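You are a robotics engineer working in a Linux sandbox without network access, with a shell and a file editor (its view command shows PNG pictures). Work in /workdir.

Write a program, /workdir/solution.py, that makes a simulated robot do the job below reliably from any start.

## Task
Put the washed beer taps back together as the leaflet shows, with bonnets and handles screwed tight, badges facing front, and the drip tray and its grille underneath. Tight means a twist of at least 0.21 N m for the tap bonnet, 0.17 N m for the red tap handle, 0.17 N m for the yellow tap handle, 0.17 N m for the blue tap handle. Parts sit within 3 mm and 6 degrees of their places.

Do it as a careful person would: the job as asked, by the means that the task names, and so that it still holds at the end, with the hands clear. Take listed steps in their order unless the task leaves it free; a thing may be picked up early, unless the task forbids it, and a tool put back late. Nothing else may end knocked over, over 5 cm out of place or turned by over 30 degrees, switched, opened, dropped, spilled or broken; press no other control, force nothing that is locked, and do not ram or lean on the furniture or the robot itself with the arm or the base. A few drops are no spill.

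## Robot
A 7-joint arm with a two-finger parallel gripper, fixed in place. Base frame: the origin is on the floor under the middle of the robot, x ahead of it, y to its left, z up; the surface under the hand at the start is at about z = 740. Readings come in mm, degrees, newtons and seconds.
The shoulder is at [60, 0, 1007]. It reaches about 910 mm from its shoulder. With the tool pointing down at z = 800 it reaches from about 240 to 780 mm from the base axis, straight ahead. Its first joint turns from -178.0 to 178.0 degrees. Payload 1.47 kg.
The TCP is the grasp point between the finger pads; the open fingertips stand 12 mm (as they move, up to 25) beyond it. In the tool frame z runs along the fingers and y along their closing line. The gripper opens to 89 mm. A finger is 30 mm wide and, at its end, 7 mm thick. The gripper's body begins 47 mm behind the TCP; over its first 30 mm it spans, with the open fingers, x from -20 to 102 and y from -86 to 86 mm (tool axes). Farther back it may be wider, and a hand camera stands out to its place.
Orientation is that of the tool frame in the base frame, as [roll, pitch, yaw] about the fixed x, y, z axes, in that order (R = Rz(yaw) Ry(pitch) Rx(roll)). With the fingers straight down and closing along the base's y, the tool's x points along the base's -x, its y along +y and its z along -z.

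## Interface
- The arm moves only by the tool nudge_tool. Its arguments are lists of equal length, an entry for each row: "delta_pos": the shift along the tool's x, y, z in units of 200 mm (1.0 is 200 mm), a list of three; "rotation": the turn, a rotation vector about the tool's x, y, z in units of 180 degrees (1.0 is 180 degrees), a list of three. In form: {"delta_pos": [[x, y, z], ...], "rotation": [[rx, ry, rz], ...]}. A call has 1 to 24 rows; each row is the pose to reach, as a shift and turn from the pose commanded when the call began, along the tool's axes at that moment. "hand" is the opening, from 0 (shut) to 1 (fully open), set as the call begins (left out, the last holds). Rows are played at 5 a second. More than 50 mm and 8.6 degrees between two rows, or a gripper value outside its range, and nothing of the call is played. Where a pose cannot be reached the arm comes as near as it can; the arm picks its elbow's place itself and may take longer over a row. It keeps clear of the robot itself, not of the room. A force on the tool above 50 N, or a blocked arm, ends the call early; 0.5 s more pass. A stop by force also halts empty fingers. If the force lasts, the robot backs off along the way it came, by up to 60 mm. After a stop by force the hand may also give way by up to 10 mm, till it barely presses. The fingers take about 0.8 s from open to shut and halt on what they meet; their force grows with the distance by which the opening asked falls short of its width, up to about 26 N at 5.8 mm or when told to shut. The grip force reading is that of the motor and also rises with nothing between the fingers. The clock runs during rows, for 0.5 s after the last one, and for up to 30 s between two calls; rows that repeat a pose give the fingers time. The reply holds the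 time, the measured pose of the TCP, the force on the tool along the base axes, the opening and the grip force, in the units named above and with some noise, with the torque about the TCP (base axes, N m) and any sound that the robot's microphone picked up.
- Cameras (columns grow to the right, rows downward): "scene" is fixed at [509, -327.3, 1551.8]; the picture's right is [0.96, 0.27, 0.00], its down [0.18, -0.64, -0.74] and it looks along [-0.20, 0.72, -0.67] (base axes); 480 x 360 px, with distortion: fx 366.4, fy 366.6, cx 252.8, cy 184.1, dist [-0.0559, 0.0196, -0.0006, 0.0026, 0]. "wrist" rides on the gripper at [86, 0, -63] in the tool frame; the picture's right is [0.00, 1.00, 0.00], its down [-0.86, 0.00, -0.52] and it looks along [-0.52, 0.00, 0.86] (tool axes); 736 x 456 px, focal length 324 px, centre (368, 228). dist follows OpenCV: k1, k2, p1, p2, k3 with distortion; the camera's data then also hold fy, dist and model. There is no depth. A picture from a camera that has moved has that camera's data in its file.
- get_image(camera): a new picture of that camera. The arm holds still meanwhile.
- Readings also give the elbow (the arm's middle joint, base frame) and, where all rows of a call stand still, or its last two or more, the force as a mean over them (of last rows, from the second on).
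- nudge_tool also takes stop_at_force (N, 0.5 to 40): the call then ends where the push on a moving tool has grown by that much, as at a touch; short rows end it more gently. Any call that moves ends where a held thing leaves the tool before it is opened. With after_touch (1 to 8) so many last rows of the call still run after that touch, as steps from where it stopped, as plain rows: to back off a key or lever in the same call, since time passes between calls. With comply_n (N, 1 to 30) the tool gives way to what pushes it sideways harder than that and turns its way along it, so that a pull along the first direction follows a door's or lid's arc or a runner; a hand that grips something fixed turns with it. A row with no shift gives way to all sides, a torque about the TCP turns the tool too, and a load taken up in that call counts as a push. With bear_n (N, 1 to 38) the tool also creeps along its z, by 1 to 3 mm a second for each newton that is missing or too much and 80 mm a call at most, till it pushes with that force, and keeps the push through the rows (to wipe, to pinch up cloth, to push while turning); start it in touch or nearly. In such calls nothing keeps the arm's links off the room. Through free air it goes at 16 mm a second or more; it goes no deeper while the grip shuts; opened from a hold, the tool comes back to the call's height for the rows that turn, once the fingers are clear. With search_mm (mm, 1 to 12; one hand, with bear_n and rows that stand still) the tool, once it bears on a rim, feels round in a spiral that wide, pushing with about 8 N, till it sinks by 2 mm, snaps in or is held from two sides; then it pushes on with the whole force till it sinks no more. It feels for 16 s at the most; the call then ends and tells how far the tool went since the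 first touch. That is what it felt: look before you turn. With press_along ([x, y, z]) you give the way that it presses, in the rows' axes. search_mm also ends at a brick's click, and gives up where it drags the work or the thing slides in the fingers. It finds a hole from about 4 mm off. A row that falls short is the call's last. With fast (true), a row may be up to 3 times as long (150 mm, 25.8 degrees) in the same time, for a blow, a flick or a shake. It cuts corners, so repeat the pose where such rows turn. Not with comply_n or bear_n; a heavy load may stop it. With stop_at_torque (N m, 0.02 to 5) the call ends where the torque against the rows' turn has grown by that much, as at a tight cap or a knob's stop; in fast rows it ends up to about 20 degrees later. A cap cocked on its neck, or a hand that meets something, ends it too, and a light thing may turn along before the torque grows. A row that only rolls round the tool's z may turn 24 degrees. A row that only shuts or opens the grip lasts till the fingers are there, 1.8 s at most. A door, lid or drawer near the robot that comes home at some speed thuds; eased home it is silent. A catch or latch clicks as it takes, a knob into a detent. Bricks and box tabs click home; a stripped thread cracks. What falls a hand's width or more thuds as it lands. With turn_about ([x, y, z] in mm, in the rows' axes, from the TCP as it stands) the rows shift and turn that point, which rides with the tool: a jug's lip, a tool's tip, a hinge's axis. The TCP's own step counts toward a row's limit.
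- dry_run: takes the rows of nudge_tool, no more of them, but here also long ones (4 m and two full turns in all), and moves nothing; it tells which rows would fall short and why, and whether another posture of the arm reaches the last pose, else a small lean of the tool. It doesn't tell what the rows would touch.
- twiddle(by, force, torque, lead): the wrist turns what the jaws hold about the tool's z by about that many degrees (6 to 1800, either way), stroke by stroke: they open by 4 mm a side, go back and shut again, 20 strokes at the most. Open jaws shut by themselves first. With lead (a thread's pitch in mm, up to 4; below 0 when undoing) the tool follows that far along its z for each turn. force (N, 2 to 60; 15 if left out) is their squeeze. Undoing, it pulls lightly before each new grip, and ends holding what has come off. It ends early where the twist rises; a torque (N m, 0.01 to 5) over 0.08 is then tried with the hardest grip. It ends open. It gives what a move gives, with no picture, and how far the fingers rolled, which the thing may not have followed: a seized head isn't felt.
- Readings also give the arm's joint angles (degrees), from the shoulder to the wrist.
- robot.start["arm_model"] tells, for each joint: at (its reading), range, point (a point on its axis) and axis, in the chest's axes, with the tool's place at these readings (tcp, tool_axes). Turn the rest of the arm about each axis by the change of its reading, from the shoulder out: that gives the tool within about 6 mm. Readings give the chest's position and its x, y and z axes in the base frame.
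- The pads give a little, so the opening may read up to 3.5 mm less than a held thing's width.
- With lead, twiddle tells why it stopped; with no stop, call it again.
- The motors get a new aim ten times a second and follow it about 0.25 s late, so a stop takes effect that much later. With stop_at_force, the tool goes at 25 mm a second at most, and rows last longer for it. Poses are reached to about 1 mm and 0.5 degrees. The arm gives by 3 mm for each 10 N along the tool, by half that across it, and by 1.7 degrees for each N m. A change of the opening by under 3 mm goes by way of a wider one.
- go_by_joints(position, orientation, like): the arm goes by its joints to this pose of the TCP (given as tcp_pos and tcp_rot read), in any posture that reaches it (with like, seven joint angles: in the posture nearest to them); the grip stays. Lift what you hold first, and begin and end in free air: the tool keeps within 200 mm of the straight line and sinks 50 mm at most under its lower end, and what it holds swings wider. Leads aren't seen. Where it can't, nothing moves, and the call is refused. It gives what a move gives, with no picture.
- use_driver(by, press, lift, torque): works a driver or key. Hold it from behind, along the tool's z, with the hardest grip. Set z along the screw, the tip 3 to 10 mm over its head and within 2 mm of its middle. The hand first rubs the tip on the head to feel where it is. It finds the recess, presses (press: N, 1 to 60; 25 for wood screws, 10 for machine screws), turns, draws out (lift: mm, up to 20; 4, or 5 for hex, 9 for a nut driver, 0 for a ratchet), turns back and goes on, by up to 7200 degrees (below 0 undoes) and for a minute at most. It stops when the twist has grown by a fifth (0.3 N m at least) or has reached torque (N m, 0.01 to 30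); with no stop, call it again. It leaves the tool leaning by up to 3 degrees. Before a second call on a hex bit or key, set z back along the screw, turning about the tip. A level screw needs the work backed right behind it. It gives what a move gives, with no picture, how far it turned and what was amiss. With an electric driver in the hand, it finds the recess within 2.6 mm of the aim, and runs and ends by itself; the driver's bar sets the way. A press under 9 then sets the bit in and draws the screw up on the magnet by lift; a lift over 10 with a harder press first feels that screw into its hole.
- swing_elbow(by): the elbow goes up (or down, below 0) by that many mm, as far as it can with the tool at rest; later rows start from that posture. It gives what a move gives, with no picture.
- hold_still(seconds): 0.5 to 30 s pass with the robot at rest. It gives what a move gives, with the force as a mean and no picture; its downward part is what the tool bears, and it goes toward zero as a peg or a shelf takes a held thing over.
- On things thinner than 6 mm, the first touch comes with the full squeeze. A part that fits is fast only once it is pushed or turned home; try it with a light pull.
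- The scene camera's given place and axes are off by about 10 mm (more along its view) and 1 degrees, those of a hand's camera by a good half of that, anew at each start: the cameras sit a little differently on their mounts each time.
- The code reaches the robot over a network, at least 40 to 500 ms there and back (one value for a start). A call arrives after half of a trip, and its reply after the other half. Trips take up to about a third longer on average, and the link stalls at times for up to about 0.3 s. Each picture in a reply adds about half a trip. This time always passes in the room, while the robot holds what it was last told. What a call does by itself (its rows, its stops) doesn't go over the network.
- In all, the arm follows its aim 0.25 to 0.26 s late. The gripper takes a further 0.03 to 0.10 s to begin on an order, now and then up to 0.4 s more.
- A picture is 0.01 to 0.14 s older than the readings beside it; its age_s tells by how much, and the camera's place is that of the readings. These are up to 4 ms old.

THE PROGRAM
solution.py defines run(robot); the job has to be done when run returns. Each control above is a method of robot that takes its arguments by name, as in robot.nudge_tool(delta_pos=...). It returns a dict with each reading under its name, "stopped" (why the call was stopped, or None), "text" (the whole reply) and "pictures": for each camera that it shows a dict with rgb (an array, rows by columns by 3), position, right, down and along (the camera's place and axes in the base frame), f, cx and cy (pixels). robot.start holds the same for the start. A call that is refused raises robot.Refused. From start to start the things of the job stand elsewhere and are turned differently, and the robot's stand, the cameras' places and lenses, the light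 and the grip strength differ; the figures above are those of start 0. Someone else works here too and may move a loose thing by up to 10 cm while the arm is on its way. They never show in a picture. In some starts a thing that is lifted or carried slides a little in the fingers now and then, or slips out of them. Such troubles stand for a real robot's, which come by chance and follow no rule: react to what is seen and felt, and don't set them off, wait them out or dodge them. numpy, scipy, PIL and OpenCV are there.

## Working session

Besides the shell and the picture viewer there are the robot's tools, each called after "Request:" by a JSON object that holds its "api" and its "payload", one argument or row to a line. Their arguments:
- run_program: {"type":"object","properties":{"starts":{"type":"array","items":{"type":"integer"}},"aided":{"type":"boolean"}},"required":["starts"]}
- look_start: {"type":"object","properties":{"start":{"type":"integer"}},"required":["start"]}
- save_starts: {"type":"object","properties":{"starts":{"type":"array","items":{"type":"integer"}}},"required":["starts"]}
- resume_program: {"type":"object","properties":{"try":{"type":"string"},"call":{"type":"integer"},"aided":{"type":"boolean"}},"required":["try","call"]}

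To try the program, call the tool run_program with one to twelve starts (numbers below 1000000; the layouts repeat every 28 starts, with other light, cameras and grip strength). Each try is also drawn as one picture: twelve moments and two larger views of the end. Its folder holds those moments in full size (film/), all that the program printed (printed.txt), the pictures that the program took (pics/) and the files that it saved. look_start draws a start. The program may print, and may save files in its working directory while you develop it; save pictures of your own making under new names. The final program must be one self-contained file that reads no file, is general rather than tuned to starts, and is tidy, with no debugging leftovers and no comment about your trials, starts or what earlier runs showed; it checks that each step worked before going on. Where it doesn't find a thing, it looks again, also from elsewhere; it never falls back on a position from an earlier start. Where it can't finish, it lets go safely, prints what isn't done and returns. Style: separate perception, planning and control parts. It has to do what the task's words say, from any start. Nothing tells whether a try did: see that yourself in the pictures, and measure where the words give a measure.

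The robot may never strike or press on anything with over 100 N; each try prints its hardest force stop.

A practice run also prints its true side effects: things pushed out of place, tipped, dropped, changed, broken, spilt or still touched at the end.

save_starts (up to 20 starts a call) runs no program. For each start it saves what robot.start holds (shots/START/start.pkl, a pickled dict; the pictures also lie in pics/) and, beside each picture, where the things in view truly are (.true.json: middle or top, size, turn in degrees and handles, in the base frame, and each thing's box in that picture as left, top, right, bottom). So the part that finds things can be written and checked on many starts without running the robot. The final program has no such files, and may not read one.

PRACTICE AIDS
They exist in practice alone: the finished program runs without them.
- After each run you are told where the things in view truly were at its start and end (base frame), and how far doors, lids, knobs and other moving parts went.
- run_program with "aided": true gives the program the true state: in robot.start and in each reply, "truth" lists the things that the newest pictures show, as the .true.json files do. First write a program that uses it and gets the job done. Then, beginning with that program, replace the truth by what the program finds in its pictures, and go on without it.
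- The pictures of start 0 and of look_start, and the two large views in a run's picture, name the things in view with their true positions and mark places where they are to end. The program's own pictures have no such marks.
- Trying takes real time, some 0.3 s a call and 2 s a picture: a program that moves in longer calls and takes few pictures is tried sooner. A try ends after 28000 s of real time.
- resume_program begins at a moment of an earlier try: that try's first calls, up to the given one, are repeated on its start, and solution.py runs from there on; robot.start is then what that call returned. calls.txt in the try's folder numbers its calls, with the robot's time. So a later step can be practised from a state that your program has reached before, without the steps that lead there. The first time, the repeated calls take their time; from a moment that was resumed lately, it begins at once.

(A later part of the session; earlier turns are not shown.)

```bash
cd /workdir; cat src/65_grips.py
```

```text
# ======================================================================================
# Planning: how to hold the things
# ======================================================================================

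WIDTH = {"washer": 19.0, "seal": 19.0, "collar": 19.0, "bonnet": 30.0, "handle": 25.0, "badge": 58.0,
         "tray": TRAY_WALL, "grille": 2 * FIN_HALF[1]}
PLAY = {"washer": 12.0, "seal": 12.0, "collar": 12.0, "bonnet": 12.0, "handle": 14.0, "badge": 10.0,
        "tray": 20.0, "grille": 18.0}
HOVER = {"washer": 24.0, "seal": 24.0, "collar": 24.0, "bonnet": 34.0, "handle": 36.0, "badge": 55.0,
         "tray": 38.0, "grille": 32.0}
PITCHES = {"ring": (0, -10, -20, -30, -40, -48, -54, -58, -62), "bonnet": (0, -8, -16, -24, -34, -45, -55, -62),
           "handle": (0, -8, -16, -24, -32, -40, -50), "badge": (-30, -20, -40, -10, -50, -60), "tray": (0,),
           "grille": (-55, -50, -60)}
TURNING_PITCHES = (-62, -55, -45, -30, 0, 12, 20, 28, 36)
PAD_HALF, TIP_LIFT, TRAY_STAGE = 15.0, 1.5, 28.0


@dataclass
class Grip:
    """Where the tool shuts on a thing, how wide and from how high it comes, and what speaks against it."""
    pose: Pose
    opening: float
    hover: float
    cost: float = 0.0


def pinch(point, yaw, pitch, width, along=0.0):
    """The pose with a point between the fingertips' edges, so far along them from their middles."""
    axes = Pose(point, yaw, pitch).axes
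    return unwound(Pose(point - fingertip_depth(width) * axes[:, 2] - along * axes[:, 0], yaw, pitch))


def lowest_fingertip(pose, width):
    corners = [(x, y, fingertip_depth(width)) for x in (-PAD_HALF, PAD_HALF) for y in (-width / 2 - 7, width / 2 + 7)]
    return pose.frame.outer(corners)[:, 2].min()


def faces_robot(frame):
    """Whether a frame's -x side is the one that is nearer to the robot."""
    return abs(wrap(frame.yaw - azimuth(frame.origin))) < 90


def ring_grips(thing, pitch, cramped):
    width, opening, hover = WIDTH[thing.kind], WIDTH[thing.kind] + PLAY[thing.kind], HOVER[thing.kind]
    slope = np.radians(max(abs(pitch), 0.1))
    from_corner = np.clip(1.6 / np.tan(slope) - 0.9, 0.0, PAD_HALF)
    ways = [(TIP_LIFT, from_corner - PAD_HALF, opening, 0.0)]
    if cramped:
        ways = [(TIP_LIFT, from_corner - PAD_HALF, width + 7, 1.5),
                (PLATE_TOP + TIP_LIFT, from_corner - PAD_HALF, opening - 3, 14.0 - HEIGHT[thing.kind])]
        ways += [(TIP_LIFT, along, opening - 3, 1.0) for along in (-10.0, 10.0) if pitch == 0]
    return [Grip(pinch(thing.frame.outer((lift + from_corner * np.sin(slope)) * UP), yaw, pitch, width, along),
                 wide, hover - 10 * cramped, cost)
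            for lift, along, wide, cost in ways for yaw in range(0, 360, 5 if cramped else 10)]


def knob_grips(thing, pitch, cramped):
    """For a handle that stands, or a bonnet on either of its ends."""
    kind, width = thing.kind, WIDTH[thing.kind]
    height = {"bonnet": max(12.0, 5.0 + PAD_HALF * np.sin(np.radians(abs(pitch)))), "handle": 62.0}[kind]
    point = thing.middle + (height - HEIGHT[kind] / 2) * UP
    return [Grip(pinch(point, yaw, pitch, width), width + PLAY[kind] - 5 * cramped, HOVER[kind] - 10 * cramped, 1.5 * cramped)
            for yaw in range(0, 360, 10)]


def badge_grips(thing, pitch, cramped):
    """Across the disc, from the side of its face; if cramped, also along a slanted diameter."""
    level = pinch(np.zeros(3), 180, pitch, WIDTH["badge"])
    level = level.shifted(7.0 * level.axes[:, 2]).frame
    return [Grip(unwound(Pose.of(thing.frame @ Frame(BADGE_CENTRE * UP, turn_by([slant, 0, 0])) @ level, 0.0)),
                 WIDTH["badge"] + PLAY["badge"], HOVER["badge"] - 25 * cramped, 0.05 * abs(slant) + 0.02 * abs(pitch + 30))
            for slant in (range(-40, 41, 10) if cramped else [0])]


def pan_grips(thing, pitch, cramped):
    """The tray by its front wall, the grille by one of its fins."""
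    kind, frame, width = thing.kind, thing.frame, WIDTH[thing.kind]
    opening = width + PLAY[kind] - 10 * cramped
    if not faces_robot(frame):
        frame = frame @ Frame.flat(0, 0, 0, 180)
    if kind == "tray":
        wall = frame.outer((TRAY_WALL / 2 - TRAY_HALF[0], 0, 8.0))
        return [Grip(pinch(wall, frame.yaw + turn, pitch, width), opening, HOVER[kind]) for turn in (-90, 90)]
    corners = [frame.outer((-6, y, GRILLE_TOP + TIP_LIFT)) for y in (-FIN_Y, FIN_Y)]
    return [Grip(replace(pinch(corner, frame.yaw - 180, pitch, width, -PAD_HALF), bent_up=True), opening, HOVER[kind])
            for corner in corners]


def lying_grips(thing, pitch, cramped):
    """Across a thing that lies on its side, leaning along it, with the pads' low corners beside it."""
    kind, width = thing.kind, WIDTH[thing.kind]
    spot = thing.frame.outer({"handle": 64.0, "badge": BADGE_CENTRE}.get(kind, HEIGHT[kind] / 2) * UP)
    rise = {"handle": 11.5, "badge": BADGE_HALF}.get(kind, width / 2) - TIP_LIFT
    slope, side = np.radians(max(abs(pitch), 0.1)), np.copysign(1.0, pitch)
    ahead, behind = min(rise / np.tan(slope), 2 * PAD_HALF * np.cos(slope)), rise * np.tan(slope)
    lifts = [0.0] + [lift for lift in (3.5, 7.0) if cramped and lift < rise - 0.5]
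    slants, tilt = [0], np.eye(3)
    if kind == "badge":
        slants = range(-45, 46, 15)
        tilt = Rotation.align_vectors([np.sign(thing.frame.axes[2, 0]) * thing.frame.axes[:, 0]], [UP])[0].as_matrix()
    found = []
    for slant, end, lift in product(slants, (0, 180), lifts):
        yaw = bearing(thing.axis @ tilt) + slant + end
        level = pinch((lift - rise) * UP - side * (ahead - behind) / 2 * heading(yaw), yaw, pitch, width, side * PAD_HALF)
        found.append(Grip(unwound(Pose.of(Frame(spot, tilt) @ level.frame, 0.0)), width + 14 - 7 * cramped,
                          2 * rise + 18 - 8 * cramped, 0.4 * lift + 0.04 * abs(slant) + 1.5 * cramped))
    return found


def grips(thing, pitch, cramped=False):
    """Ways to hold a thing with this pitch; if cramped, ways that need less room."""
    if thing.lying:
        return lying_grips(thing, pitch, cramped)
    kinds = {"bonnet": knob_grips, "handle": knob_grips, "badge": badge_grips, "tray": pan_grips, "grille": pan_grips}
    return kinds.get(thing.kind, ring_grips)(thing, pitch, cramped)


# ======================================================================================
# Planning: how to bring the things to their seats
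# ======================================================================================

YAW_STEP, LONGEST_STROKE, SHORTEST_STROKE = 10, 180, 50
ENOUGH, STEEPEST = 7.0, 66.0


@dataclass
class Placing:
    """A tool pose with the part on its seat, and how far it can be screwed from there."""
    pose: Pose
    score: float
    stroke: float = 0.0


def for_a_while(items, seconds):
    """The items, for as long as the work on them has taken no more than so many seconds."""
    end = time.process_time() + seconds
    return takewhile(lambda _: time.process_time() < end, items)


def hold_of(thing, pose):
    """A thing's frame in the tool's frame. Of a ring's two like ends, the one at the hand is its top."""
    held = pose.frame.inverse() @ thing.frame
    return pose.frame.inverse() @ thing.reversed.frame if thing.kind in RINGS and held.axes[2, 2] > 0 else held


def seating(seat, held, bent_up=False):
    """The tool pose that puts a held thing on a seat."""
    return unwound(Pose.of(seat @ held.inverse(), 0.0, bent_up))


def entry_height(kind):
    """How far over its seat a part is brought before it is lowered."""
    return {"badge": 32.0, "tray": 26.0, "grille": 22.0}.get(kind, STUD_TOP + 17.0 - SEAT[kind])


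def plan_placing(scene, thing, tap, pose):
    """The best way to seat a thing that the tool holds from this pose, or None."""
    kind, held, seat = thing.kind, hold_of(thing, pose), scene.seat(thing.kind, tap)
    room = Room(scene.solids(thing, None if kind == "badge" else tap), scene.floor, WIDTH[kind] + PLAY[kind] / 2)
    if (seat @ held.inverse()).axes[2, 2] > -np.cos(np.radians(STEEPEST)):
        return None

    def clearance(seated):
        return min(ENOUGH, room.clearance(*(seated.raised(share * entry_height(kind)) for share in (0, 0.5, 1))))

    if kind in ("badge", "tray", "grille"):
        flip = 180.0 * (kind != "badge" and not faces_robot(thing.frame))
        seat = seat @ Frame.flat(-TRAY_STAGE * (kind == "tray"), 0, 0, flip)
        options = [Placing(seated, clearance(seated)) for seated in (seating(seat, held, bent) for bent in (pose.bent_up, True))]
        return next((option for option in options if option.score > -1.5), None)

    middle = seating(seat, held)
    middle = middle.turned_about(seat.origin, azimuth(seat.origin) - 180 - middle.yaw)
    poses = [middle.turned_about(seat.origin, turn) for turn in range(170, -171, -YAW_STEP)]
    gaps = np.array([clearance(seated) for seated in poses])
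    options = []
    for first, seated in enumerate(poses):
        if gaps[first] > 0.5:
            options.append(Placing(seated, gaps[first] - 0.004 * abs(seated.yaw - pose.yaw) - 6.0 * (kind in SCREWED)))
        for stroke in range(SHORTEST_STROKE, LONGEST_STROKE + 1, YAW_STEP) if kind in SCREWED else ():
            swept = gaps[first:first + stroke // YAW_STEP + 1]
            if len(swept) > stroke // YAW_STEP and swept.min() > 1.0:
                off_middle = abs(seated.yaw - stroke / 2 - middle.yaw)
                options.append(Placing(seated, swept.min() / 2 + 0.025 * stroke - 0.002 * off_middle, stroke))
    return max(options, key=lambda option: option.score, default=None)


def lean_cost(thing, pitch):
    if thing.lying or thing.kind in ("badge", "grille"):
        return 0.0
    return (0.12 if thing.kind in SCREWED else 0.06) * abs(pitch)


def free_grips(scene, thing, pitch, cramped):
    """The grips with this pitch that nothing is in the way of, the best first."""
    solids, found = scene.solids(thing) + thing.solids[1:] * (thing.kind == "badge"), []
    room = lru_cache(lambda opening: Room(solids, scene.floor, opening))
    for grip in grips(thing, pitch, cramped):
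        gap = room(grip.opening).clearance(*(grip.pose.raised(share * grip.hover) for share in (0, 0.5, 1.1)))
        if gap > 0.3 and lowest_fingertip(grip.pose, WIDTH[thing.kind]) > scene.floor + 0.3:
            posture = Posture.of(grip.pose)
            strain = 0.004 * abs(posture.twist + 60) + 0.1 * max(posture.stretch - 620, 0)
            squeeze = max(ENOUGH - gap, 0) + 0.05 * np.clip(20 - room(grip.opening).headroom(grip.pose), 0, 30)
            misses = sum(abs(wrap(missed.yaw - grip.pose.yaw, 180)) < 25 and abs(missed.pitch - grip.pose.pitch) < 12
                         for missed in thing.missed_grips)
            found.append(replace(grip, cost=grip.cost + squeeze + strain + lean_cost(thing, pitch) + 6.0 * misses))
    return sorted(found, key=lambda grip: grip.cost)


def plan_transfer(scene, thing, tap):
    """The best grip for taking a loose thing straight to its seat, or None."""
    kind, best = thing.kind, None
    for cramped in (False, True):
        for pitch in TURNING_PITCHES if thing.lying else PITCHES["ring" if kind in RINGS else kind]:
            if best and best.cost < lean_cost(thing, pitch) + 1.0 + 4.0 * cramped:
                break
            alike = not thing.lying and kind in RINGS + SCREWED
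            for grip in free_grips(scene, thing, pitch, cramped)[:1 if alike else None]:
                placing = plan_placing(scene, thing, tap, grip.pose)
                if placing:
                    grip.cost += max(ENOUGH - placing.score, 0) / 2 + 3.0 * (placing.pose.bent_up != grip.pose.bent_up)
                    best = grip if best is None or grip.cost < best.cost else best
    return best


def plan_strokes(scene, thing, tap):
    """The best way to take hold of a part that is on its thread and turn it, or None."""
    options = []
    for pitch in PITCHES[thing.kind][:5]:
        placing = plan_placing(scene, thing, tap, grips(thing, pitch)[0].pose)
        if placing and placing.stroke:
            options.append(replace(placing, score=placing.score - 1.5 * lean_cost(thing, pitch)))
    return max(options, key=lambda option: option.score, default=None)


def plan_badges(scene):
    """The order of the badges in which they are least in each other's way."""
    @lru_cache
    def cost(colour, before):
        supposed = scene
        for other in before:
            for badge in supposed.loose("badge", other):
                supposed, _ = supposed.supposing(badge, scene.seat("badge", other), other)
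        grip = next((plan_transfer(supposed, badge, colour) for badge in supposed.loose("badge", colour)), None)
        return grip.cost if grip else 100.0

    return min(permutations(TAP_Y), key=lambda order: sum(cost(colour, frozenset(order[:i])) ** 2 for i, colour in enumerate(order)))


def stopovers(scene, thing, pose):
    """Tool poses at which a thing that is held from this pose rests on the bench or in its rack."""
    held = hold_of(thing, pose)
    tilt = np.degrees(np.arctan2(held.axes[0, 2], -held.axes[2, 2]))
    if thing.kind == "badge":
        yield from (seating(slot @ Frame.flat(0, 0, 0, flip), held) for slot in scene.free_slots(thing) for flip in (0, 180))
    balls = np.vstack([solid.balls(2.0) for solid in thing.body])
    for spot, quarter, yaw in product(scene.free_spots(thing), (0, 1, -1, 2, -2), range(0, 360, 30)):
        tool = Pose(np.zeros(3), azimuth(spot) - 180 + wrap(yaw), tilt + 90 * quarter)
        rest = replace(thing, frame=tool.frame @ held)
        stable = {"badge": rest.lying, "handle": rest.axis[2] > -0.5, "bonnet": True}.get(thing.kind, rest.lying or rest.axis[2] > 0)
        if stable and -64 < tool.pitch < 45:
            lowest = np.min(rest.frame.outer(balls[:, :3])[:, 2] - balls[:, 3])
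            yield unwound(tool.shifted(spot - rest.middle * [1, 1, 0] - lowest * UP))


def plan_stopover(scene, thing, tap, pose):
    """Where to set a held thing down, scored by how easily it then gets to its seat; or None."""
    held, options = hold_of(thing, pose), []
    load = [solid.within(held) for solid in thing.body if thing.kind in PANS]
    room = Room(scene.solids(thing), scene.floor, WIDTH[thing.kind] + 8, load)
    for rest in for_a_while(stopovers(scene, thing, pose), 8.0):
        gap = room.clearance(*(rest.raised(rise) for rise in (0.5, 20, 40)))
        if gap > 0.5:
            grip = plan_transfer(*scene.supposing(thing, rest.frame @ held), tap)
            options.append(Placing(rest, min(gap - ENOUGH, 0) - (grip.cost if grip else 50.0)))
            if options[-1].score > -9.0 or sum(option.score > -50 for option in options) > 3 or len(options) > 40:
                break
    return max(options, key=lambda option: option.score, default=None)


def plan_detour(scene, thing, tap):
    """A grip for moving or turning a thing that can't be taken straight to its seat, or None."""
    options = []
    for cramped, pitch in for_a_while(product((False, True), TURNING_PITCHES), 45.0):
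        for grip in free_grips(scene, thing, pitch, cramped)[:2 if thing.lying else 1]:
            stopover = plan_stopover(scene, thing, tap, grip.pose)
            options += [replace(grip, cost=grip.cost - stopover.score)] if stopover else []
        if any(grip.cost < 18.0 for grip in options):
            break
    return min(options, key=lambda grip: grip.cost, default=None)
```

```bash
cd /workdir; cat src/10_head.py src/15_solids.py src/45_things.py
```

```text
"""Put the washed beer taps back together in the order of their leaflet.

Lengths are in mm, angles in degrees and forces in N. The tower's frame has its origin on the
column's axis, x towards the back, y to the left as seen from the front, and the base's z.
"""
import time
from contextlib import suppress
from copy import copy
from dataclasses import dataclass, replace
from functools import lru_cache
from heapq import heappop, heappush
from itertools import permutations, product, takewhile

import cv2
import numpy as np
from scipy.optimize import least_squares
from scipy.sparse.csgraph import dijkstra
from scipy.spatial.transform import Rotation

# ======================================================================================
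# Shapes of the things (heights are counted from the bench top)
# ======================================================================================

NOMINAL_BENCH_Z = 740.0

PLATE_X, PLATE_Y, PLATE_TOP = (-159.0, 44.0), 130.0, 4.0
RAIL_X, RAIL_Y, RAIL_TOP = (-62.0, -54.0), (110.0, 120.0), 15.0
STUD_X, STUD_RADIUS, STUD_TOP, NECK_TOP = -72.0, 4.75, 258.0, 210.0
SOCKET_HALF, SOCKET_FOOT, SOCKET_TOP = (11.0, 16.0), 212.0, 228.0
BAR_RADIUS, BAR_HALF, BAR_HEIGHT, COLUMN_RADIUS = 27.0, 112.0, 185.0, 27.0
SPOUT_X, SPOUT_HEIGHT = -108.0, 149.0
TAP_Y = {"red": 76.0, "yellow": 0.0, "blue": -76.0}

RINGS, SCREWED, PANS = ("washer", "seal", "collar"), ("bonnet", "handle"), ("tray", "grille")
COLOURED = ("handle", "badge")
RADIUS = {"washer": 9.5, "seal": 9.5, "collar": 9.5, "bonnet": 15.0, "handle": 12.4, "badge": 29.0}
HEIGHT = {"washer": 10.0, "seal": 8.0, "collar": 12.0, "bonnet": 30.0, "handle": 84.0, "badge": 78.0,
          "tray": 24.0, "grille": 22.0}
SEAT = {"washer": 210.0, "seal": 220.0, "collar": 231.0, "bonnet": 201.0, "handle": 243.0, "badge": 214.0,
        "tray": 5.0, "grille": 19.0}
BOARD_TOP, RACK_SEAT = 14.0, 6.0
BONNET_BORE, FERRULE = 12.0, 16.0
BADGE_CENTRE, BADGE_HALF, BADGE_STEM = 49.0, 6.0, (((4.5, 10.0), (0.0, 12.0)), ((5.5, 14.0), (12.0, 23.0)))
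TRAY_HALF, TRAY_WALL, TRAY_X = (45.0, 108.0), 3.0, -106.5
GRILLE_HALF, GRILLE_TOP, FIN_Y, FIN_HALF = (40.5, 103.5), 5.0, 88.5, (22.0, 2.5)
LEAFLET_HALF, LEAFLET_LENGTH, LEAFLET_LEAN, LEAFLET_FOOT = 210.0, 300.0, 30.0, 6.0


# ======================================================================================
# Geometry
# ======================================================================================

UP = np.array([0.0, 0.0, 1.0])
TOOL_DOWN = np.diag([-1.0, 1.0, -1.0])


def unit(v):
    return v / np.linalg.norm(v, axis=-1, keepdims=True)


def wrap(angle, period=360.0):
    return (angle + period / 2) % period - period / 2


def bearing(v):
    return float(np.degrees(np.arctan2(v[1], v[0])))


def heading(angle):
    return np.array([np.cos(np.radians(angle)), np.sin(np.radians(angle)), 0.0])


def turn_z(angle):
    cosine, sine = np.cos(np.radians(angle)), np.sin(np.radians(angle))
    return np.array([[cosine, -sine, 0.0], [sine, cosine, 0.0], [0.0, 0.0, 1.0]])


def turn_by(vector):
    return Rotation.from_rotvec(vector, degrees=True).as_matrix()


def turn_vector(matrix):
    return Rotation.from_matrix(matrix).as_rotvec(degrees=True)


@dataclass
class Frame:
    """A rigid placement: origin and axes (as columns) in an outer frame."""
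    origin: np.ndarray
    axes: np.ndarray

    @classmethod
    def flat(cls, x, y, z, yaw=0.0):
        return cls(np.array([x, y, z], float), turn_z(yaw))

    @property
    def yaw(self):
        return bearing(self.axes[:, 0])

    def outer(self, points):
        return np.asarray(points, float) @ self.axes.T + self.origin

    def inner(self, points):
        return (np.asarray(points, float) - self.origin) @ self.axes

    def inverse(self):
        return Frame(-self.origin @ self.axes, self.axes.T)

    def __matmul__(self, other):
        return Frame(self.outer(other.origin), self.axes @ other.axes)


@dataclass
class Pose:
    """A tool pose. yaw is the way the hand camera looks and counts whole turns; a pitch above
    zero swings the fingertips that way, a roll above zero swings them to the left. With
    bent_up, the wrist is bent upwards from the forearm."""
    point: np.ndarray
    yaw: float
    pitch: float = 0.0
    roll: float = 0.0
    bent_up: bool = False

    @property
    def axes(self):
        angles = [self.yaw, -self.pitch, self.roll]
        return Rotation.from_euler("ZYX", angles, degrees=True).as_matrix() @ TOOL_DOWN

    @property
    def frame(self):
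        return Frame(np.asarray(self.point, float), self.axes)

    @classmethod
    def of(cls, frame, near_yaw, bent_up=False):
        yaw, pitch, roll = Rotation.from_matrix(frame.axes @ TOOL_DOWN).as_euler("ZYX", degrees=True)
        return cls(frame.origin.copy(), near_yaw + wrap(yaw - near_yaw), -pitch, roll, bent_up)

    def shifted(self, shift):
        return replace(self, point=self.point + np.asarray(shift, float))

    def raised(self, by):
        return self.shifted(by * UP)

    def at_height(self, z):
        return self.raised(z - self.point[2])

    def towards(self, other, share):
        def mix(a, b):
            return a + share * (b - a)
        return Pose(mix(self.point, other.point), mix(self.yaw, other.yaw),
                    mix(self.pitch, other.pitch), mix(self.roll, other.roll), other.bent_up)

    def turned_about(self, point, angle):
        """The pose after a turn about the upright through a point."""
        return replace(self, point=point + turn_z(angle) @ (self.point - point), yaw=self.yaw + angle)


@dataclass
class Solid:
    """A box about its frame's origin, whose edges along z may be rounded up to a cylinder."""
    frame: Frame
    half: np.ndarray
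    rounding: float = 0.0

    @classmethod
    def block(cls, x, y, z):
        bounds = np.array([x, y, z], float)
        return cls(Frame(bounds.mean(axis=1), np.eye(3)), np.ptp(bounds, axis=1) / 2)

    @classmethod
    def rod(cls, start, end, radius):
        way = np.subtract(end, start, dtype=float)
        axes = Rotation.align_vectors([way], [UP])[0].as_matrix()
        return cls(Frame(start + way / 2, axes), np.array([radius, radius, np.linalg.norm(way) / 2]), radius)

    def within(self, frame):
        return replace(self, frame=frame @ self.frame)

    def balls(self, largest):
        """Rows of (x, y, z, radius) that fill the solid."""
        radius = min(largest, self.half.min())
        inset = self.half - radius
        lines = [np.linspace(-side, side, 1 + int(np.ceil(2 * side / max(1.4 * radius, 8.0)))) for side in inset]
        centres = np.stack(np.meshgrid(*lines), axis=-1).reshape(-1, 3)
        if self.rounding:
            reach = np.maximum(np.linalg.norm(centres[:, :2], axis=1, keepdims=True), 1e-9)
            centres[:, :2] *= np.minimum(1.0, inset[0] / reach)
        return np.column_stack([self.frame.outer(centres), np.full(len(centres), radius)])


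class Space:
    """Solids, packed for quick distances."""

    def __init__(self, solids):
        self.axes = np.float32([solid.frame.axes for solid in solids])
        self.origins = np.float32([solid.frame.origin for solid in solids])
        self.halves = np.float32([solid.half for solid in solids])
        self.roundings = np.float32([solid.rounding for solid in solids])

    def distance(self, points, limit):
        """From each point to the nearest solid (below zero inside it), up to a limit."""
        flat = np.float32(points).reshape(-1, 3)
        spans = np.einsum("sij,sj->si", np.abs(self.axes), self.halves) + limit
        near = np.all((self.origins + spans > flat.min(axis=0)) & (self.origins - spans < flat.max(axis=0)), axis=1)
        rounding = self.roundings[near, None]
        beyond = np.abs(self.axes[near].transpose(0, 2, 1) @ (flat.T - self.origins[near, :, None]))
        x, y, z = (beyond - self.halves[near, :, None]).transpose(1, 0, 2)

        def corner(a, b):
            return np.sqrt(np.maximum(a, 0) ** 2 + np.maximum(b, 0) ** 2) + np.minimum(np.maximum(a, b), 0)

        distances = corner(corner(x + rounding, y + rounding) - rounding, z)
        return distances.min(axis=0, initial=limit).reshape(np.shape(points)[:-1])


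# ======================================================================================
# Perception: the loose things
# ======================================================================================

GOOD_SUPPORT = 0.5


@dataclass(eq=False)
class Thing:
    """A part. Its frame stands at the middle of its foot; a badge's face looks along -x."""
    kind: str
    frame: Frame
    colour: str = ""
    fitted_at: str = ""
    missed_grips: tuple = ()
    false_places: tuple = ()

    @property
    def name(self):
        return f"{self.colour} {self.kind}".strip()

    @property
    def middle(self):
        return self.frame.outer(HEIGHT[self.kind] / 2 * UP)

    @property
    def axis(self):
        return self.frame.axes[:, 2]

    @property
    def lying(self):
        return abs(self.axis[2]) < 0.7

    @property
    def pivot(self):
        """A level frame at its middle."""
        return Frame(self.middle, np.eye(3))

    @property
    def freedom(self):
        """The ways in which it may have moved on the bench. The rack sets a standing badge's turn."""
        return "xyc" if self.lying or self.kind in PANS else "xy"

    @property
    def reversed(self):
        """The same outline the other way round: a badge back to front, anything else end for end."""
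        if self.kind == "badge":
            return replace(self, frame=self.frame @ Frame.flat(0, 0, 0, 180))
        return replace(self, frame=self.frame @ Frame(HEIGHT[self.kind] * UP, turn_by([180, 0, 0])))

    def shape(self, eye):
        if self.kind in RINGS:
            return sleeve_shape(eye, RADIUS[self.kind], HEIGHT[self.kind])
        if self.kind == "badge":
            return badge_shape(eye, with_stem=self.lying)
        return {"bonnet": bonnet_shape, "handle": handle_shape, "tray": tray_shape, "grille": grille_shape}[self.kind](eye)

    @property
    def body(self):
        """Its solids, in its own frame."""
        height = HEIGHT[self.kind]
        if self.kind == "badge":
            return [Solid.rod((-BADGE_HALF, 0, BADGE_CENTRE), (BADGE_HALF, 0, BADGE_CENTRE), RADIUS["badge"]),
                    Solid.block((-5, 5), (-14, 14), (0, 22))]
        if self.kind == "tray":
            x, y = TRAY_HALF
            return ([Solid.block((-x, x), (-y, y), (0, 2))]
                    + [Solid.block((s * x, s * (x - TRAY_WALL)), (-y, y), (0, height)) for s in (-1, 1)]
                    + [Solid.block((-x, x), (s * y, s * (y - TRAY_WALL)), (0, height)) for s in (-1, 1)])
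        if self.kind == "grille":
            (x, y), (long, thick) = GRILLE_HALF, FIN_HALF
            return ([Solid.block((-x, x), (-y, y), (0, GRILLE_TOP))]
                    + [Solid.block((-long, long), (y - thick, y + thick), (0, height)) for y in (-FIN_Y, FIN_Y)])
        return [Solid.rod((0, 0, 0), (0, 0, height), RADIUS[self.kind])]

    @property
    def solids(self):
        return [solid.within(self.frame) for solid in self.body]


def end_rim(eye, height, outward, radius, rounding):
    """The half of an end's rim that belongs to the silhouette; outward is 1 for a top, -1 for a foot."""
    return rounded_rim(eye, height * UP, radius, rounding, far=outward * (eye[2] - height) > 0)


def sleeve_shape(eye, radius, height):
    low, high = 0.8, height - 0.8
    return np.vstack([end_rim(eye, low, -1, radius, 0.8), end_rim(eye, high, 1, radius, 0.8),
                      flanks(eye, low * UP, high * UP, (radius, radius), spacing=1.0)])


def bonnet_shape(eye):
    """From below, its wide bore shows too."""
    outline = sleeve_shape(eye, RADIUS["bonnet"], HEIGHT["bonnet"])
    if eye[2] < -0.2 * np.linalg.norm(eye):
        outline = np.vstack([outline, arc((0, 0, 0), BONNET_BORE, spacing=1.0)])
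    return outline


def handle_shape(eye):
    """A painted cone with a rounded top, on a metal ferrule."""
    radius, height = RADIUS["handle"], HEIGHT["handle"]
    outline = [end_rim(eye, height - 4.5, 1, radius, 5.0), end_rim(eye, 0.8, -1, 8.6, 0.8),
               flanks(eye, (FERRULE + 2) * UP, (height - 8) * UP, (8.2, radius), spacing=2.0),
               flanks(eye, 2 * UP, (FERRULE - 1) * UP, (8.4, 8.4), spacing=2.0)]
    if abs(unit(eye - FERRULE * UP)[2]) < 0.9:
        outline.append(arc(FERRULE * UP, 8.2, bearing(eye), 60.0, spacing=0.7))
    return np.vstack(outline)


def badge_shape(eye, with_stem):
    """The disc is a short sleeve that lies on its side; from the front, its face shows too."""
    disc = Frame(np.array([BADGE_HALF, 0.0, BADGE_CENTRE]), turn_by([0, -90, 0]))
    outline = sleeve_shape(disc.inner(eye), RADIUS["badge"], 2 * BADGE_HALF)[::2]
    if eye[0] < -0.2 * np.linalg.norm(eye):
        outline = np.vstack([outline, arc(2 * BADGE_HALF * UP, RADIUS["badge"] - 1.5, spacing=2.0)])
    outline = np.hstack([disc.outer(outline[:, :3]), outline[:, 3:] @ disc.axes.T])
    outline = outline[(np.abs(outline[:, 1]) > 15) | (outline[:, 2] > BADGE_CENTRE)]
    if with_stem:
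        for (x, y), (low, high) in BADGE_STEM:
            box = box_outline(eye, (-x, -y, low), (x, y, high), spacing=1.0, foot=not low)
            outline = np.vstack([outline, box[box[:, 2] < high - 0.1]])
    return outline


def tray_shape(eye):
    x, y = TRAY_HALF
    return np.vstack([rectangle(x - inset, y - inset, HEIGHT["tray"], corner=8.0) for inset in (0.0, TRAY_WALL)])


def grille_shape(eye):
    x, y = GRILLE_HALF
    return box_outline(eye, (-x, -y, 0.0), (x, y, GRILLE_TOP), spacing=3.0, foot=True)


def paints(tones):
    """How much each pixel shows of each of the taps' colours."""
    redness, blueness = tones[..., 1], tones[..., 2]
    return {"red": ramp(redness, 0.3, 0.5) * ramp(blueness, -0.25, -0.1),
            "yellow": ramp(-blueness, 0.45, 0.7) * ramp(-redness, -0.35, -0.25),
            "blue": ramp(blueness, 0.35, 0.5) * ramp(blueness - redness, 0.55, 0.75)}


def tones_at(views, wood, points):
    """The typical tones of some points in the views that show most of them; wood's if none does."""
    shown = [(view, view.shows(points)) for view in views]
    tones = [np.median(against_wood(view.sample(view.rgb, view.project(points[seen])), wood), axis=0)
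             for view, seen in shown if seen.mean() > 0.5]
    return np.median(tones, axis=0) if tones else np.zeros(3)


def name_ring(tones):
    """White is a washer, green a seal and brass a collar."""
    _, redness, blueness = tones
    return "seal" if redness < -0.3 else "washer" if blueness > 0.1 else "collar"


def round_tops(views, plan, height, radius):
    """Level circles at this height: their middles, each with the views that show it best."""
    circle = arc((0, 0, 0), radius, spacing=0.5)
    votes = np.array([edge_votes(edge_field(view, plan, height), plan, circle) for view in views])
    count = min(3, len(views))
    tops = []
    for point, _ in peaks(plan, best_views(votes, count), 0.58 if count > 1 else 0.5, 1.5 * radius, height):
        column, row = plan.cell(point)
        tops.append((point, [views[i] for i in np.argsort(votes[:, row, column])[-count:]]))
    return tops


def refined(thing, views, free, reaches=(4, 3, 2), pivot=None):
    """The thing, moved onto its outline in the pictures, and that outline's support."""
    frame, support = fit_shape(views, thing.frame, thing.shape, free, reaches, pivot)
    return replace(thing, frame=frame), support


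def find_sleeves(views, wood, plan, floor=0.0):
    """The rings and bonnets that stand on a level."""
    def standing(top):
        return Frame(top + (plan.frame.origin[2] + floor - top[2]) * UP, plan.frame.axes)

    found = [refined(Thing("bonnet", standing(top)), best, "xy")
             for top, best in round_tops(views, plan, floor + HEIGHT["bonnet"], RADIUS["bonnet"] - 0.3)]
    found += [refined(Thing(name_ring(tones_at(best, wood, arc(top, 7.5)[:, :3])), standing(top)), best, "xy")
              for top, best in round_tops(views, plan, floor + HEIGHT["washer"], RADIUS["washer"] - 0.3)]
    return found


def find_handles(views, wood, plan, floor=BOARD_TOP):
    found = []
    for top, best in round_tops(views, plan, floor + HEIGHT["handle"] - 4, RADIUS["handle"] - 0.5):
        paint = paints(tones_at(best, wood, arc(top, 6.0)[:, :3]))
        colour = max(paint, key=paint.get)
        if paint[colour] > 0.5:
            foot = Frame(top - (HEIGHT["handle"] - 4) * UP, plan.frame.axes)
            found.append(refined(Thing("handle", foot, colour), best, "xy"))
    return found


def find_badges(views, wood, plan):
    """The badges in their rack, by the colours of their faces in the views from their front."""
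    painted = [paints(against_wood(view.rgb, wood)) for view in views]
    found = []
    for colour in TAP_Y:
        votes, counts = 0.0, 0.0
        for view, paint in zip(views, painted):
            face = cv2.morphologyEx(paint[colour], cv2.MORPH_CLOSE, np.ones((9, 9), np.uint8))
            layers, seen = zip(*(plan.draw(view, face, RACK_SEAT + BADGE_CENTRE + rise) for rise in (-18, 0, 18)))
            ahead = plan.local[..., 0] - plan.frame.inner(view.eye)[0]
            weight = np.all(seen, axis=0) * ramp(ahead, 20.0, 90.0)
            votes = votes + weight * cv2.blur(np.mean(layers, axis=0), (3, int(36 / plan.step) | 1))
            counts = counts + weight
        fits = [refined(Thing("badge", Frame(point, plan.frame.axes) @ Frame.flat(0, 0, 0, yaw)
                              @ Frame.flat(BADGE_HALF, 0, 0), colour), views, "xyc", (8, 5, 3, 2))
                for point, _ in peaks(plan, votes / (counts + 0.4), 0.25, 30.0, RACK_SEAT)[:4] for yaw in (-10, 10)]
        found += [max(fits, key=lambda fit: fit[1])] if fits else []
    found = [badge for badge, support in found if support > GOOD_SUPPORT]
    return [refined(badge, views, "xy", (3, 2)) for badge in in_line(found)]


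def in_line(badges):
    """The badges, squared to the line through them: their rack's slots all face the same way."""
    if len(badges) < 2:
        return badges
    places = np.array([badge.frame.origin for badge in badges])
    across = bearing(np.linalg.svd(places - places.mean(axis=0))[2][0]) + 90
    turns = [wrap(across - badge.frame.yaw, 180) for badge in badges]
    if np.median(np.abs(turns)) > 10:
        return badges
    return [replace(badge, frame=badge.frame @ Frame.flat(0, 0, 0, turn)) for badge, turn in zip(badges, turns)]


def find_pan(kind, views, wood, plan):
    """The bright tray or the dark grille: the best rectangle of its size, and its outline's support."""
    half, top = (TRAY_HALF, HEIGHT["tray"] - 1) if kind == "tray" else (GRILLE_HALF, GRILLE_TOP - 1)
    tones, seen = zip(*(plan.draw(view, against_wood(view.rgb, wood)[..., 0], top) for view in views))
    count = np.maximum(np.sum(seen, axis=0), 1)
    field = np.sum([edge_field(view, plan, top) for view in views], axis=0) / count
    dark = cv2.blur(np.sum(np.multiply(tones, seen), axis=0) / count, (25, 25)) < -0.45
    outline = rectangle(*half, 0.0, corner=6.0, spacing=1.0)
    maps = [(yaw, edge_votes(field, plan, outline, yaw) * (dark == (kind == "grille"))) for yaw in np.arange(-90, 90, 2.0)]
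    fits = []
    for yaw, votes in sorted(maps, key=lambda entry: -entry[1].max())[:3]:
        point = plan.point(*cv2.minMaxLoc(votes)[3])
        fits.append(refined(Thing(kind, Frame(point, plan.frame.axes @ turn_z(yaw))), views, "xyc"))
    return max(fits, key=lambda fit: fit[1])
```

```bash
cd /workdir; cat dev/p40.py; cat dev/trace.py; cat dev/ed.py; cat dev/bad.sh; cat dev/lib.py; cat dev/p14.py
```

```text
import sys; sys.path.insert(0,'dev')
from lib import *
np.set_printoptions(precision=2,suppress=True,floatmode='fixed',sign=' ')
C=[pickle.load(open(f,'rb'))['calls'] for f in sorted(glob.glob('runs/032_*/trace.pkl'))]
pickle.dump(C,open('dev/cache/calls.pkl','wb'))
def sim(p0,r0,rp,rr,q=0.0,show=False):
    out=[]
    for calls in C:
        x=np.zeros(6); P=np.diag([p0**2]*3+[r0**2]*3); age=0; last=''
        for name,t,before,want,wa,o,a,st,n,k,qq,F in calls:
            if name!='play': continue
            z=np.r_[o-want,turn_vector(a@wa.T)]; d=want-before; L=np.linalg.norm(d)
            if st or np.linalg.norm(z[:3])>12:
                x=np.zeros(6); P=np.diag([p0**2]*3+[r0**2]*3); age=0; last=(st or '')[18:28]; continue
            Fm=np.eye(6); Fm[:3,3:]=np.cross(d,np.eye(3))*np.pi/180
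            x=Fm@x; P=Fm@P@Fm.T
            if L<2: continue
            P=P+np.diag([q**2]*3+[0]*3)
            R=np.diag([rp**2]*3+[rr**2]*3)
            out.append((*z,*(z-x),L,n,age,'stop_at_force' in k))
            K=P@np.linalg.inv(P+R); x=x+K@(z-x); P=P-K@P; age+=1
    return np.array(out)
rms=lambda a:np.sqrt(np.mean(a**2))
o=sim(1.2,0.2,1.0,0.15)
print('check sign',rms(o[:,:3]),rms(o[:,6:9]),rms(o[:,3:6]),rms(o[:,9:12]))
for age in range(8):
    m=o[:,14]==age; print(age,m.sum(),rms(o[m,:3]).round(2),rms(o[m,6:9]).round(2),rms(o[m,3:6]).round(3),rms(o[m,9:12]).round(3))
for lo,hi in ((2,10),(10,30),(30,80),(80,200),(200,900)):
    m=(o[:,12]>lo)&(o[:,12]<hi)&(o[:,14]>2); print('len',lo,hi,m.sum(),rms(o[m,:3]).round(2),rms(o[m,6:9]).round(2),o[m,6:9].mean(0))
for args in [(1.2,.2,1,.15),(0.8,.2,1,.15),(2,.2,1,.15),(1.2,.1,1,.15),(1.2,.3,1,.15),(1.2,.2,1,.08),(1.2,.2,1,.3),(1.2,.2,1,.15,0.15),(1.2,.2,1,.15,0.4)]:
    o=sim(*args); m=o[:,15]==1; e=np.linalg.norm(o[m,6:8],axis=1); e0=np.linalg.norm(o[m,:2],axis=1)
    print(args,rms(o[:,6:9]).round(3),'slow',m.sum(),rms(o[m,:3]).round(2),rms(o[m,6:9]).round(3),np.quantile(e0,[.9,.99]),np.quantile(e,[.9,.99]))


# ---- dev tracing ----
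import pickle,time,traceback,sys,builtins
LOG=[]; TAG=['']; SC=[None]; PICK=slice(None); _steps=steps; steps=lambda s:_steps(s)[PICK]; OUT=open('log.txt','w',buffering=1)
def print(*a,**k): builtins.print(*a,file=OUT)
np.set_printoptions(precision=1,suppress=True,linewidth=200)
def _look(self):
    r=self.robot.get_image(camera='wrist'); p=r['pictures']['wrist']
    q=dict(p); q['rgb']=cv2.imencode('.png',p['rgb'])[1]
    h=HAND[0]
    LOG.append(dict(pic=q,o=self.tool.origin,a=self.tool.axes,opening=self.opening,q=self.reading['joint angles'],truth=r.get('truth'),tag=TAG[0],t=self.reading['time_s'],
        held=h and h.thing and (h.thing.kind,h.held.origin.copy(),h.held.axes.copy())))
    self.truth=r.get('truth')
    if h and h.thing and self.truth:
        th=h.thing; mid=(self.tool@h.held).outer(HEIGHT[th.kind]/2*UP)
        c=[t for t in self.truth if np.linalg.norm(t['centre']-mid)<25 and th.kind in t['name']]
        if c: t=min(c,key=lambda t:np.linalg.norm(t['centre']-mid)); print('   in hand off',(t['centre']-mid)@self.tool.axes,'tilt',t['tilt'])
    return View(p,self.tool,self.opening,self.mount)
Arm.look=_look
HAND=[None]
def spy(arm,kind,look=True):
    if look: arm.look()
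    c=[t for t in arm.truth or [] if kind in t['name'] and np.linalg.norm((t['centre']-arm.pose.point)[:2])<25 and t['centre'][2]>900]
    print('      spy',[(t['centre'],t['yaw'],t['tilt']) for t in c])
def note(arm,text):
    r=arm.reading
    print(f"   [{len(LOG)}] {r['time_s']:.0f}s",text,'F',r['force'],'Tz',r['ft_torque'][2],'w',r['opening'],r['grasp_force'],(r['stopped'] or '')[8:40])
_play=Arm.play
def play(self,*a,**k):
    try: return _play(self,*a,**k)
    finally:
        for l in self.reading['text'].split('\n'):
            if 'heard' in l.lower() or 'out of reach' in l: print('      SOUND',f"{self.reading['time_s']:.0f}s",l[:200])
Arm.play=play
_fetch=Hand.fetch
def fetch(self,kind,tap):
    TAG[0]=f'{kind} {tap}'; HAND[0]=self; SC[0]=self.scene; print(kind,tap,f"cpu {time.process_time():.0f}"); _fetch(self,kind,tap)
    a=self.arm; note(a,f"holds {self.scene.tower.inner(self.thing.middle)} axis {self.thing.axis} yaw {a.aim.yaw-self.scene.tower.yaw:.0f} pitch {a.aim.pitch:.0f} q {np.round(a.reading['joint angles']).astype(int)}")
Hand.fetch=fetch
_first=first_survey
def first_survey(arm):
    s=_first(arm); SC[0]=s; print('tower',s.tower.origin,round(s.tower.yaw,2),'mount',arm.mount.error,'missing',s.missing()); return s
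_run=run
def run(robot):
    global ARM
    _init=Arm.__init__
    def init(self,robot):
        global ARM; _init(self,robot); ARM=self
    Arm.__init__=init
    try: _run(robot); note(ARM,'END')
    except Exception: print(traceback.format_exc(limit=-4)); note(ARM,'CRASH'); ARM.look()
    finally:
        s=SC[0]
        dump(dict(log=LOG,error=ARM.mount.error,tower=s and (s.tower.origin,s.tower.axes),wood=s and s.wood),open('trace.pkl','wb'))
CALLS=[]
def _wrap(name):
    f=getattr(Arm,name)
    def g(self,*a,**k):
        before=self.aim; r0=self.reading
        try: return f(self,*a,**k)
        finally:
            if self.reading is not r0:
                want=a[0][-1] if name=='play' else self.aim
                CALLS.append((name,self.reading['time_s'],before.point.copy(),want.point.copy(),want.axes,self.tool.origin,self.tool.axes,self.reading['stopped'],len(a[0]) if name=='play' else 0,sorted(k),self.reading['joint angles'],self.reading['force']))
    setattr(Arm,name,g)
for _n in ('play','raise_elbow'): _wrap(_n)
import atexit
_dump=pickle.dump
def dump(o,f): o['calls']=CALLS; _dump(o,f)
def sub(path, old, new, count=1):
    path='/workdir/src/'+path
    s=open(path).read(); assert old in s, (path, old); open(path,'w').write(s.replace(old,new,count))
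def between(path, start, end, new):
    path='/workdir/src/'+path
    s=open(path).read(); i=s.index(start); j=s.index(end,i) if end else len(s); open(path,'w').write(s[:i]+new+s[j:])
#!/bin/bash
# bad.sh RUN START : only the unusual lines
grep -E "TROUBLE|catches|sighting|novelties|found|again|in fingers|inspect|SOUND|Not done|All parts|CRASH|Error|^[a-z]+ [a-z]+ cpu|grille end|pushed" runs/$1_start$2/log.txt | sed -E 's/ +/ /g; s/ F \[[^]]*\]//; s/ in row [0-9]+: the.*//; s/ Tz -?[0-9.]+//; s/np.float64//g; s/array//g' | awk '/ cpu /{h=$0; next} {if(h){print h; h=""} print}' | cut -c1-${3:-150}
import glob,pickle,json,sys,time
import numpy as np,cv2
np.set_printoptions(precision=2,suppress=True,linewidth=220)
for _f in sorted(glob.glob('/workdir/src/*.py')): exec(compile(open(_f).read(),_f,'exec'),globals())
def tool_of(r): return Frame(np.array(r['tcp_pos'],float),Rotation.from_euler('xyz',r['tcp_rot'],degrees=True).as_matrix())
def shot(i):
    s=pickle.load(open(f'/workdir/shots/{i}/start.pkl','rb'))
    return View(s['pictures']['wrist'],tool_of(s),s['opening'],Mount())
def truth(i): return json.load(open(f'/workdir/shots/{i}/pics/000_scene.true.json'))['things']
def tile(ims,n):
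    ims=[np.dstack([i]*3) if i.ndim==2 else i for i in ims]
    h=max(i.shape[0] for i in ims); w=max(i.shape[1] for i in ims)
    ims=[np.pad(i,((0,h-i.shape[0]),(0,w-i.shape[1]),(0,0))) for i in ims]
    while len(ims)%n: ims.append(ims[0]*0)
    return np.vstack([np.hstack(ims[k:k+n]) for k in range(0,len(ims),n)])
def save(im,n='a'): cv2.imwrite(f'/workdir/v/{n}.png',np.ascontiguousarray(im[...,::-1]))
def u8(x): return (np.clip(x,0,1)*255).astype(np.uint8)
def label(im,t):
    im=np.ascontiguousarray(im); cv2.putText(im,str(t),(2,12),0,0.45,(0,255,255),1); return im
def loadrun(path,cal=None):
    L=pickle.load(open(sorted(glob.glob(f'/workdir/runs/{path}*log.pkl' if path.endswith("/") else f'/workdir/runs/{path}*/log.pkl'))[-1] if not path.endswith('.pkl') else path,'rb')); m=Mount()
    V=[View(e['pic'],Frame(e['o'],e['a']),e['opening'],m) for e in L]
    for v,e in zip(V,L): v.e=e
    if cal: calibrate(m,V[:cal])
    for v in V: v.refresh()
    return V
def overlay(v,frame,shape,s=1,im=None,col=(0,255,0)):
    if im is None: im=cv2.resize(v.rgb,None,fx=s,fy=s,interpolation=cv2.INTER_CUBIC)
    o=shape(frame.inner(v.eye))
    for p in (v.project(frame.outer(o[:,:3]))+0.5)*s-0.5:
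        if abs(p).max()<1e4: cv2.circle(im,(int(round(p[0])),int(round(p[1]))),0,col,-1)
    return im
SURV=[0,1,3,4,6,8,9,12,17,21,23,24,26]
def cached(i):
    err,T=pickle.load(open(f'/workdir/dev/cache/{i}.pkl','rb'))
    V=loadrun(f'00[89]_start{i}/')
    V[0].mount.error=err
    for v in V: v.refresh()
    return V[-7:],Frame(*T)
def showlog(path,idx=None,crop=None,n=3,s=1.0,name='a'):
    V=loadrun(path)
    ims=[]
    for k,v in enumerate(V):
        if idx is not None and k not in idx: continue
        im=v.rgb if crop is None else v.rgb[crop[1]:crop[3],crop[0]:crop[2]]
        im=cv2.resize(im,None,fx=s,fy=s,interpolation=cv2.INTER_CUBIC if s>1 else cv2.INTER_AREA)
        ims.append(label(im,f"{k} {v.e.get('tag')}"))
    save(tile(ims,n),name); return V
def survey(i): return loadrun(f'0[12][890]_start{112+i}/')
def alltruth(V):
    out=[]
    for v in V:
        for t in v.e['truth'] or []:
            if not any(o['name']==t['name'] and np.linalg.norm(np.subtract(o['centre'],t['centre']))<3 for o in out): out.append(t)
    return out
LAY=[i for i in range(28) if i not in (17,19)]
def cached2(i):
    err,T=pickle.load(open(f'/workdir/dev/cache/s{i}.pkl','rb'))
    V=survey(i); V[0].mount.error=err
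    for v in V: v.refresh()
    return V[-9:],Frame(*T),alltruth(V)
def overlay(v,frame,shape,s=1,im=None,col=(0,255,0)):
    if im is None: im=cv2.resize(v.rgb,None,fx=s,fy=s,interpolation=cv2.INTER_CUBIC)
    o=shape(frame.inner(v.eye))
    for p in (v.project(frame.outer(o[:,:3]))+0.5)*s-0.5:
        if abs(p).max()<1e4: cv2.circle(im,(int(round(p[0])),int(round(p[1]))),int(s>2),col,-1)
    return im
def crop(im,c,h):
    im=np.pad(im,((h,h),(h,h),(0,0))); c=np.clip(np.array(c).astype(int),0,[im.shape[1]-2*h,im.shape[0]-2*h])
    return im[c[1]:c[1]+2*h,c[0]:c[0]+2*h]
def trace(path):
    D=pickle.load(open(sorted(glob.glob(f'/workdir/runs/*{path}/trace.pkl'))[-1],'rb')); m=Mount(); m.error=D['error']; V=[]
    for e in D['log']:
        e['pic']['rgb']=cv2.imdecode(e['pic']['rgb'],1)
        v=View(e['pic'],Frame(e['o'],e['a']),e['opening'],m); v.e=e; del v.smooth; V.append(v)
    for v in V: v.refresh()
    return V,D['tower'] and Frame(*D['tower']),D['wood']
def _smooth(self,name):
    if name=='smooth': return cv2.GaussianBlur(self.rgb.astype(np.float32),(0,0),0.6)
View.__getattr__=_smooth
def show(V,idx,box=None,n=4,s=1.0,name='a'):
    save(tile([label(cv2.resize(V[k].rgb if box is None else V[k].rgb[box[1]:box[3],box[0]:box[2]],None,fx=s,fy=s,interpolation=cv2.INTER_CUBIC if s>1 else cv2.INTER_AREA),f"{k} {V[k].e['tag']}") for k in idx],n),name)
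def fk(start,q):
    M=pickle.load(open(f'/workdir/shots/{start}/start.pkl','rb')); A=M['arm_model']; J=[dict(point=p,axis=x,at=t) for p,x,t in zip(A['point'],A['axis'],A['at'])]
    T=Frame(np.array(M['chest position'],float),np.array(M['chest axes'],float).T); pts=[]
    for j,a in zip(J,q):
        p=np.array(j['point'],float); R=turn_by(unit(np.array(j['axis'],float))*(a-j['at'])); pts.append(T.outer(p))
        T=T@Frame(p-R@p,R)
    return np.array(pts+[T.outer(A['tcp'])])
def inhand(kinds=None):
    out=[]
    for h in pickle.load(open('/workdir/dev/cache/inhand.pkl','rb')):
        if kinds and h['held'][0] not in kinds: continue
        m=Mount(); m.error=h['err']; m.offsets=[h['off']]*5; v=View(h['pic'],Frame(h['o'],h['a']),h['opening'],m); v.h=h
        k=h['held'][0]; out.append((v,Thing(k,v.tool@Frame(*h['held'][1:]),h['tag'].split()[1] if k in('handle','badge') else '')))
    return out
def dots(v,th,s=2,im=None,col=(0,255,0)):
    if im is None: im=cv2.resize(v.rgb,None,fx=s,fy=s,interpolation=cv2.INTER_CUBIC)
    for p in (v.project(th.frame.outer(th.shape(th.frame.inner(v.eye))[:,:3]))+0.5)*s-0.5: cv2.circle(im,(int(round(p[0])),int(round(p[1]))),1,col,-1)
    return im
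exec(open('/workdir/dev/lib.py').read())
import os
def scene_of(i):
    f=f'/workdir/dev/cache/scene{i}.pkl'
    if os.path.exists(f): return pickle.load(open(f,'rb'))
    V,T,tr=cached2(i); S=Scene(T,[],V)
    y=[t for t in tr if t['name']=='yellow badge'][0]
    F=Frame.flat(*y['centre'][:2],T.origin[2]+6,y['yaw']+90)
    S.things=[t for t in S.things if t.kind!='badge']+[Thing('badge',F@Frame.flat(-80*k,0,0),c) for k,c in enumerate(('yellow','red','blue'))]
    S.clutter,S.spots=find_clutter(V,S.wood,T,S.leaflet,S.things); S.slots=[t.frame for t in S.things if t.kind=='badge']
    pickle.dump(S,open(f,'wb')); return S
REST=[(k,'blue') for k in('washer','seal','bonnet','collar','handle')]+[(k,c) for c in('yellow','red') for k in('washer','seal','bonnet','collar')]+[('handle','yellow'),('handle','red'),('tray','holder'),('grille','holder')]
if __name__=='__main__':
  for i in [int(a) for a in sys.argv[1:]] or LAY:
    S=scene_of(i); t0=time.time(); order=plan_badges(S); out=f'{i} {S.missing()} {"".join(c[0] for c in order)} '
    at=Pose(S.tower.outer((-250,0,400)),S.tower.yaw-120)
    for k,tap in [('badge',c) for c in order]+REST:
        c=[(plan_transfer(S,t,tap),t) for t in S.loose(k,tap)]
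        c=[x for x in c if x[0]]
        if not c: out+=f'\n   FAIL {k} {tap} {[S.tower.inner(t.frame.origin) for t in S.loose(k,tap)]}\n'; t=(S.loose(k,tap)+[Thing(k,S.tower)])[0]
        else:
            G,t=min(c,key=lambda x:x[0].cost); g=G.pose; sc=G.cost; pl=plan_placing(S,t,tap,g)
            if sc>4 or abs(g.roll)>1: out+=f"{k[:2]}{g.pitch:.0f}"+(f"r{g.roll:.0f}" if abs(g.roll)>1 else '')+f"/{sc:.0f}"+('*' if G.hover!=HOVER[k] else '')+('B' if pl.pose.bent_up and k!='grille' else '')+' '
            if k!='grille':
                r=Room(S.solids(),S.floor,G.opening).route(at,g.raised(G.hover)); out+=(f' L{len(r)}{k}{S.tower.inner(t.middle).round()} ' if len(r)>4 else '') if r else f' NOROUTE1{k}{S.tower.inner(t.middle).round()} y{g.yaw-S.tower.yaw:.0f} p{g.pitch:.0f} '
            held=g.frame.inverse()@t.frame
            r=Room(S.solids(t),S.floor,WIDTH[k],[b.within(held) for b in t.body]).route(g.raised(G.hover*1.1),pl.pose.raised(entry_height(k))); out+='' if r else f' NOROUTE2{k} '
            at=pl.pose.raised(entry_height(k)+10)
            if k in SCREWED:
                t.frame=S.seat(k,tap); q=plan_strokes(S,t,tap)
                if not q or q.stroke<150 or q.pose.pitch<-1: out+=f"{k[0]}{tap[0]}({pl.stroke};{q.pose.pitch:.0f},{q.stroke}) " if q else 'NOSTROKE '
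        t.frame=S.seat(k,tap); t.fitted_at=tap
    print(out,'%.0fs'%(time.time()-t0),flush=True)
```

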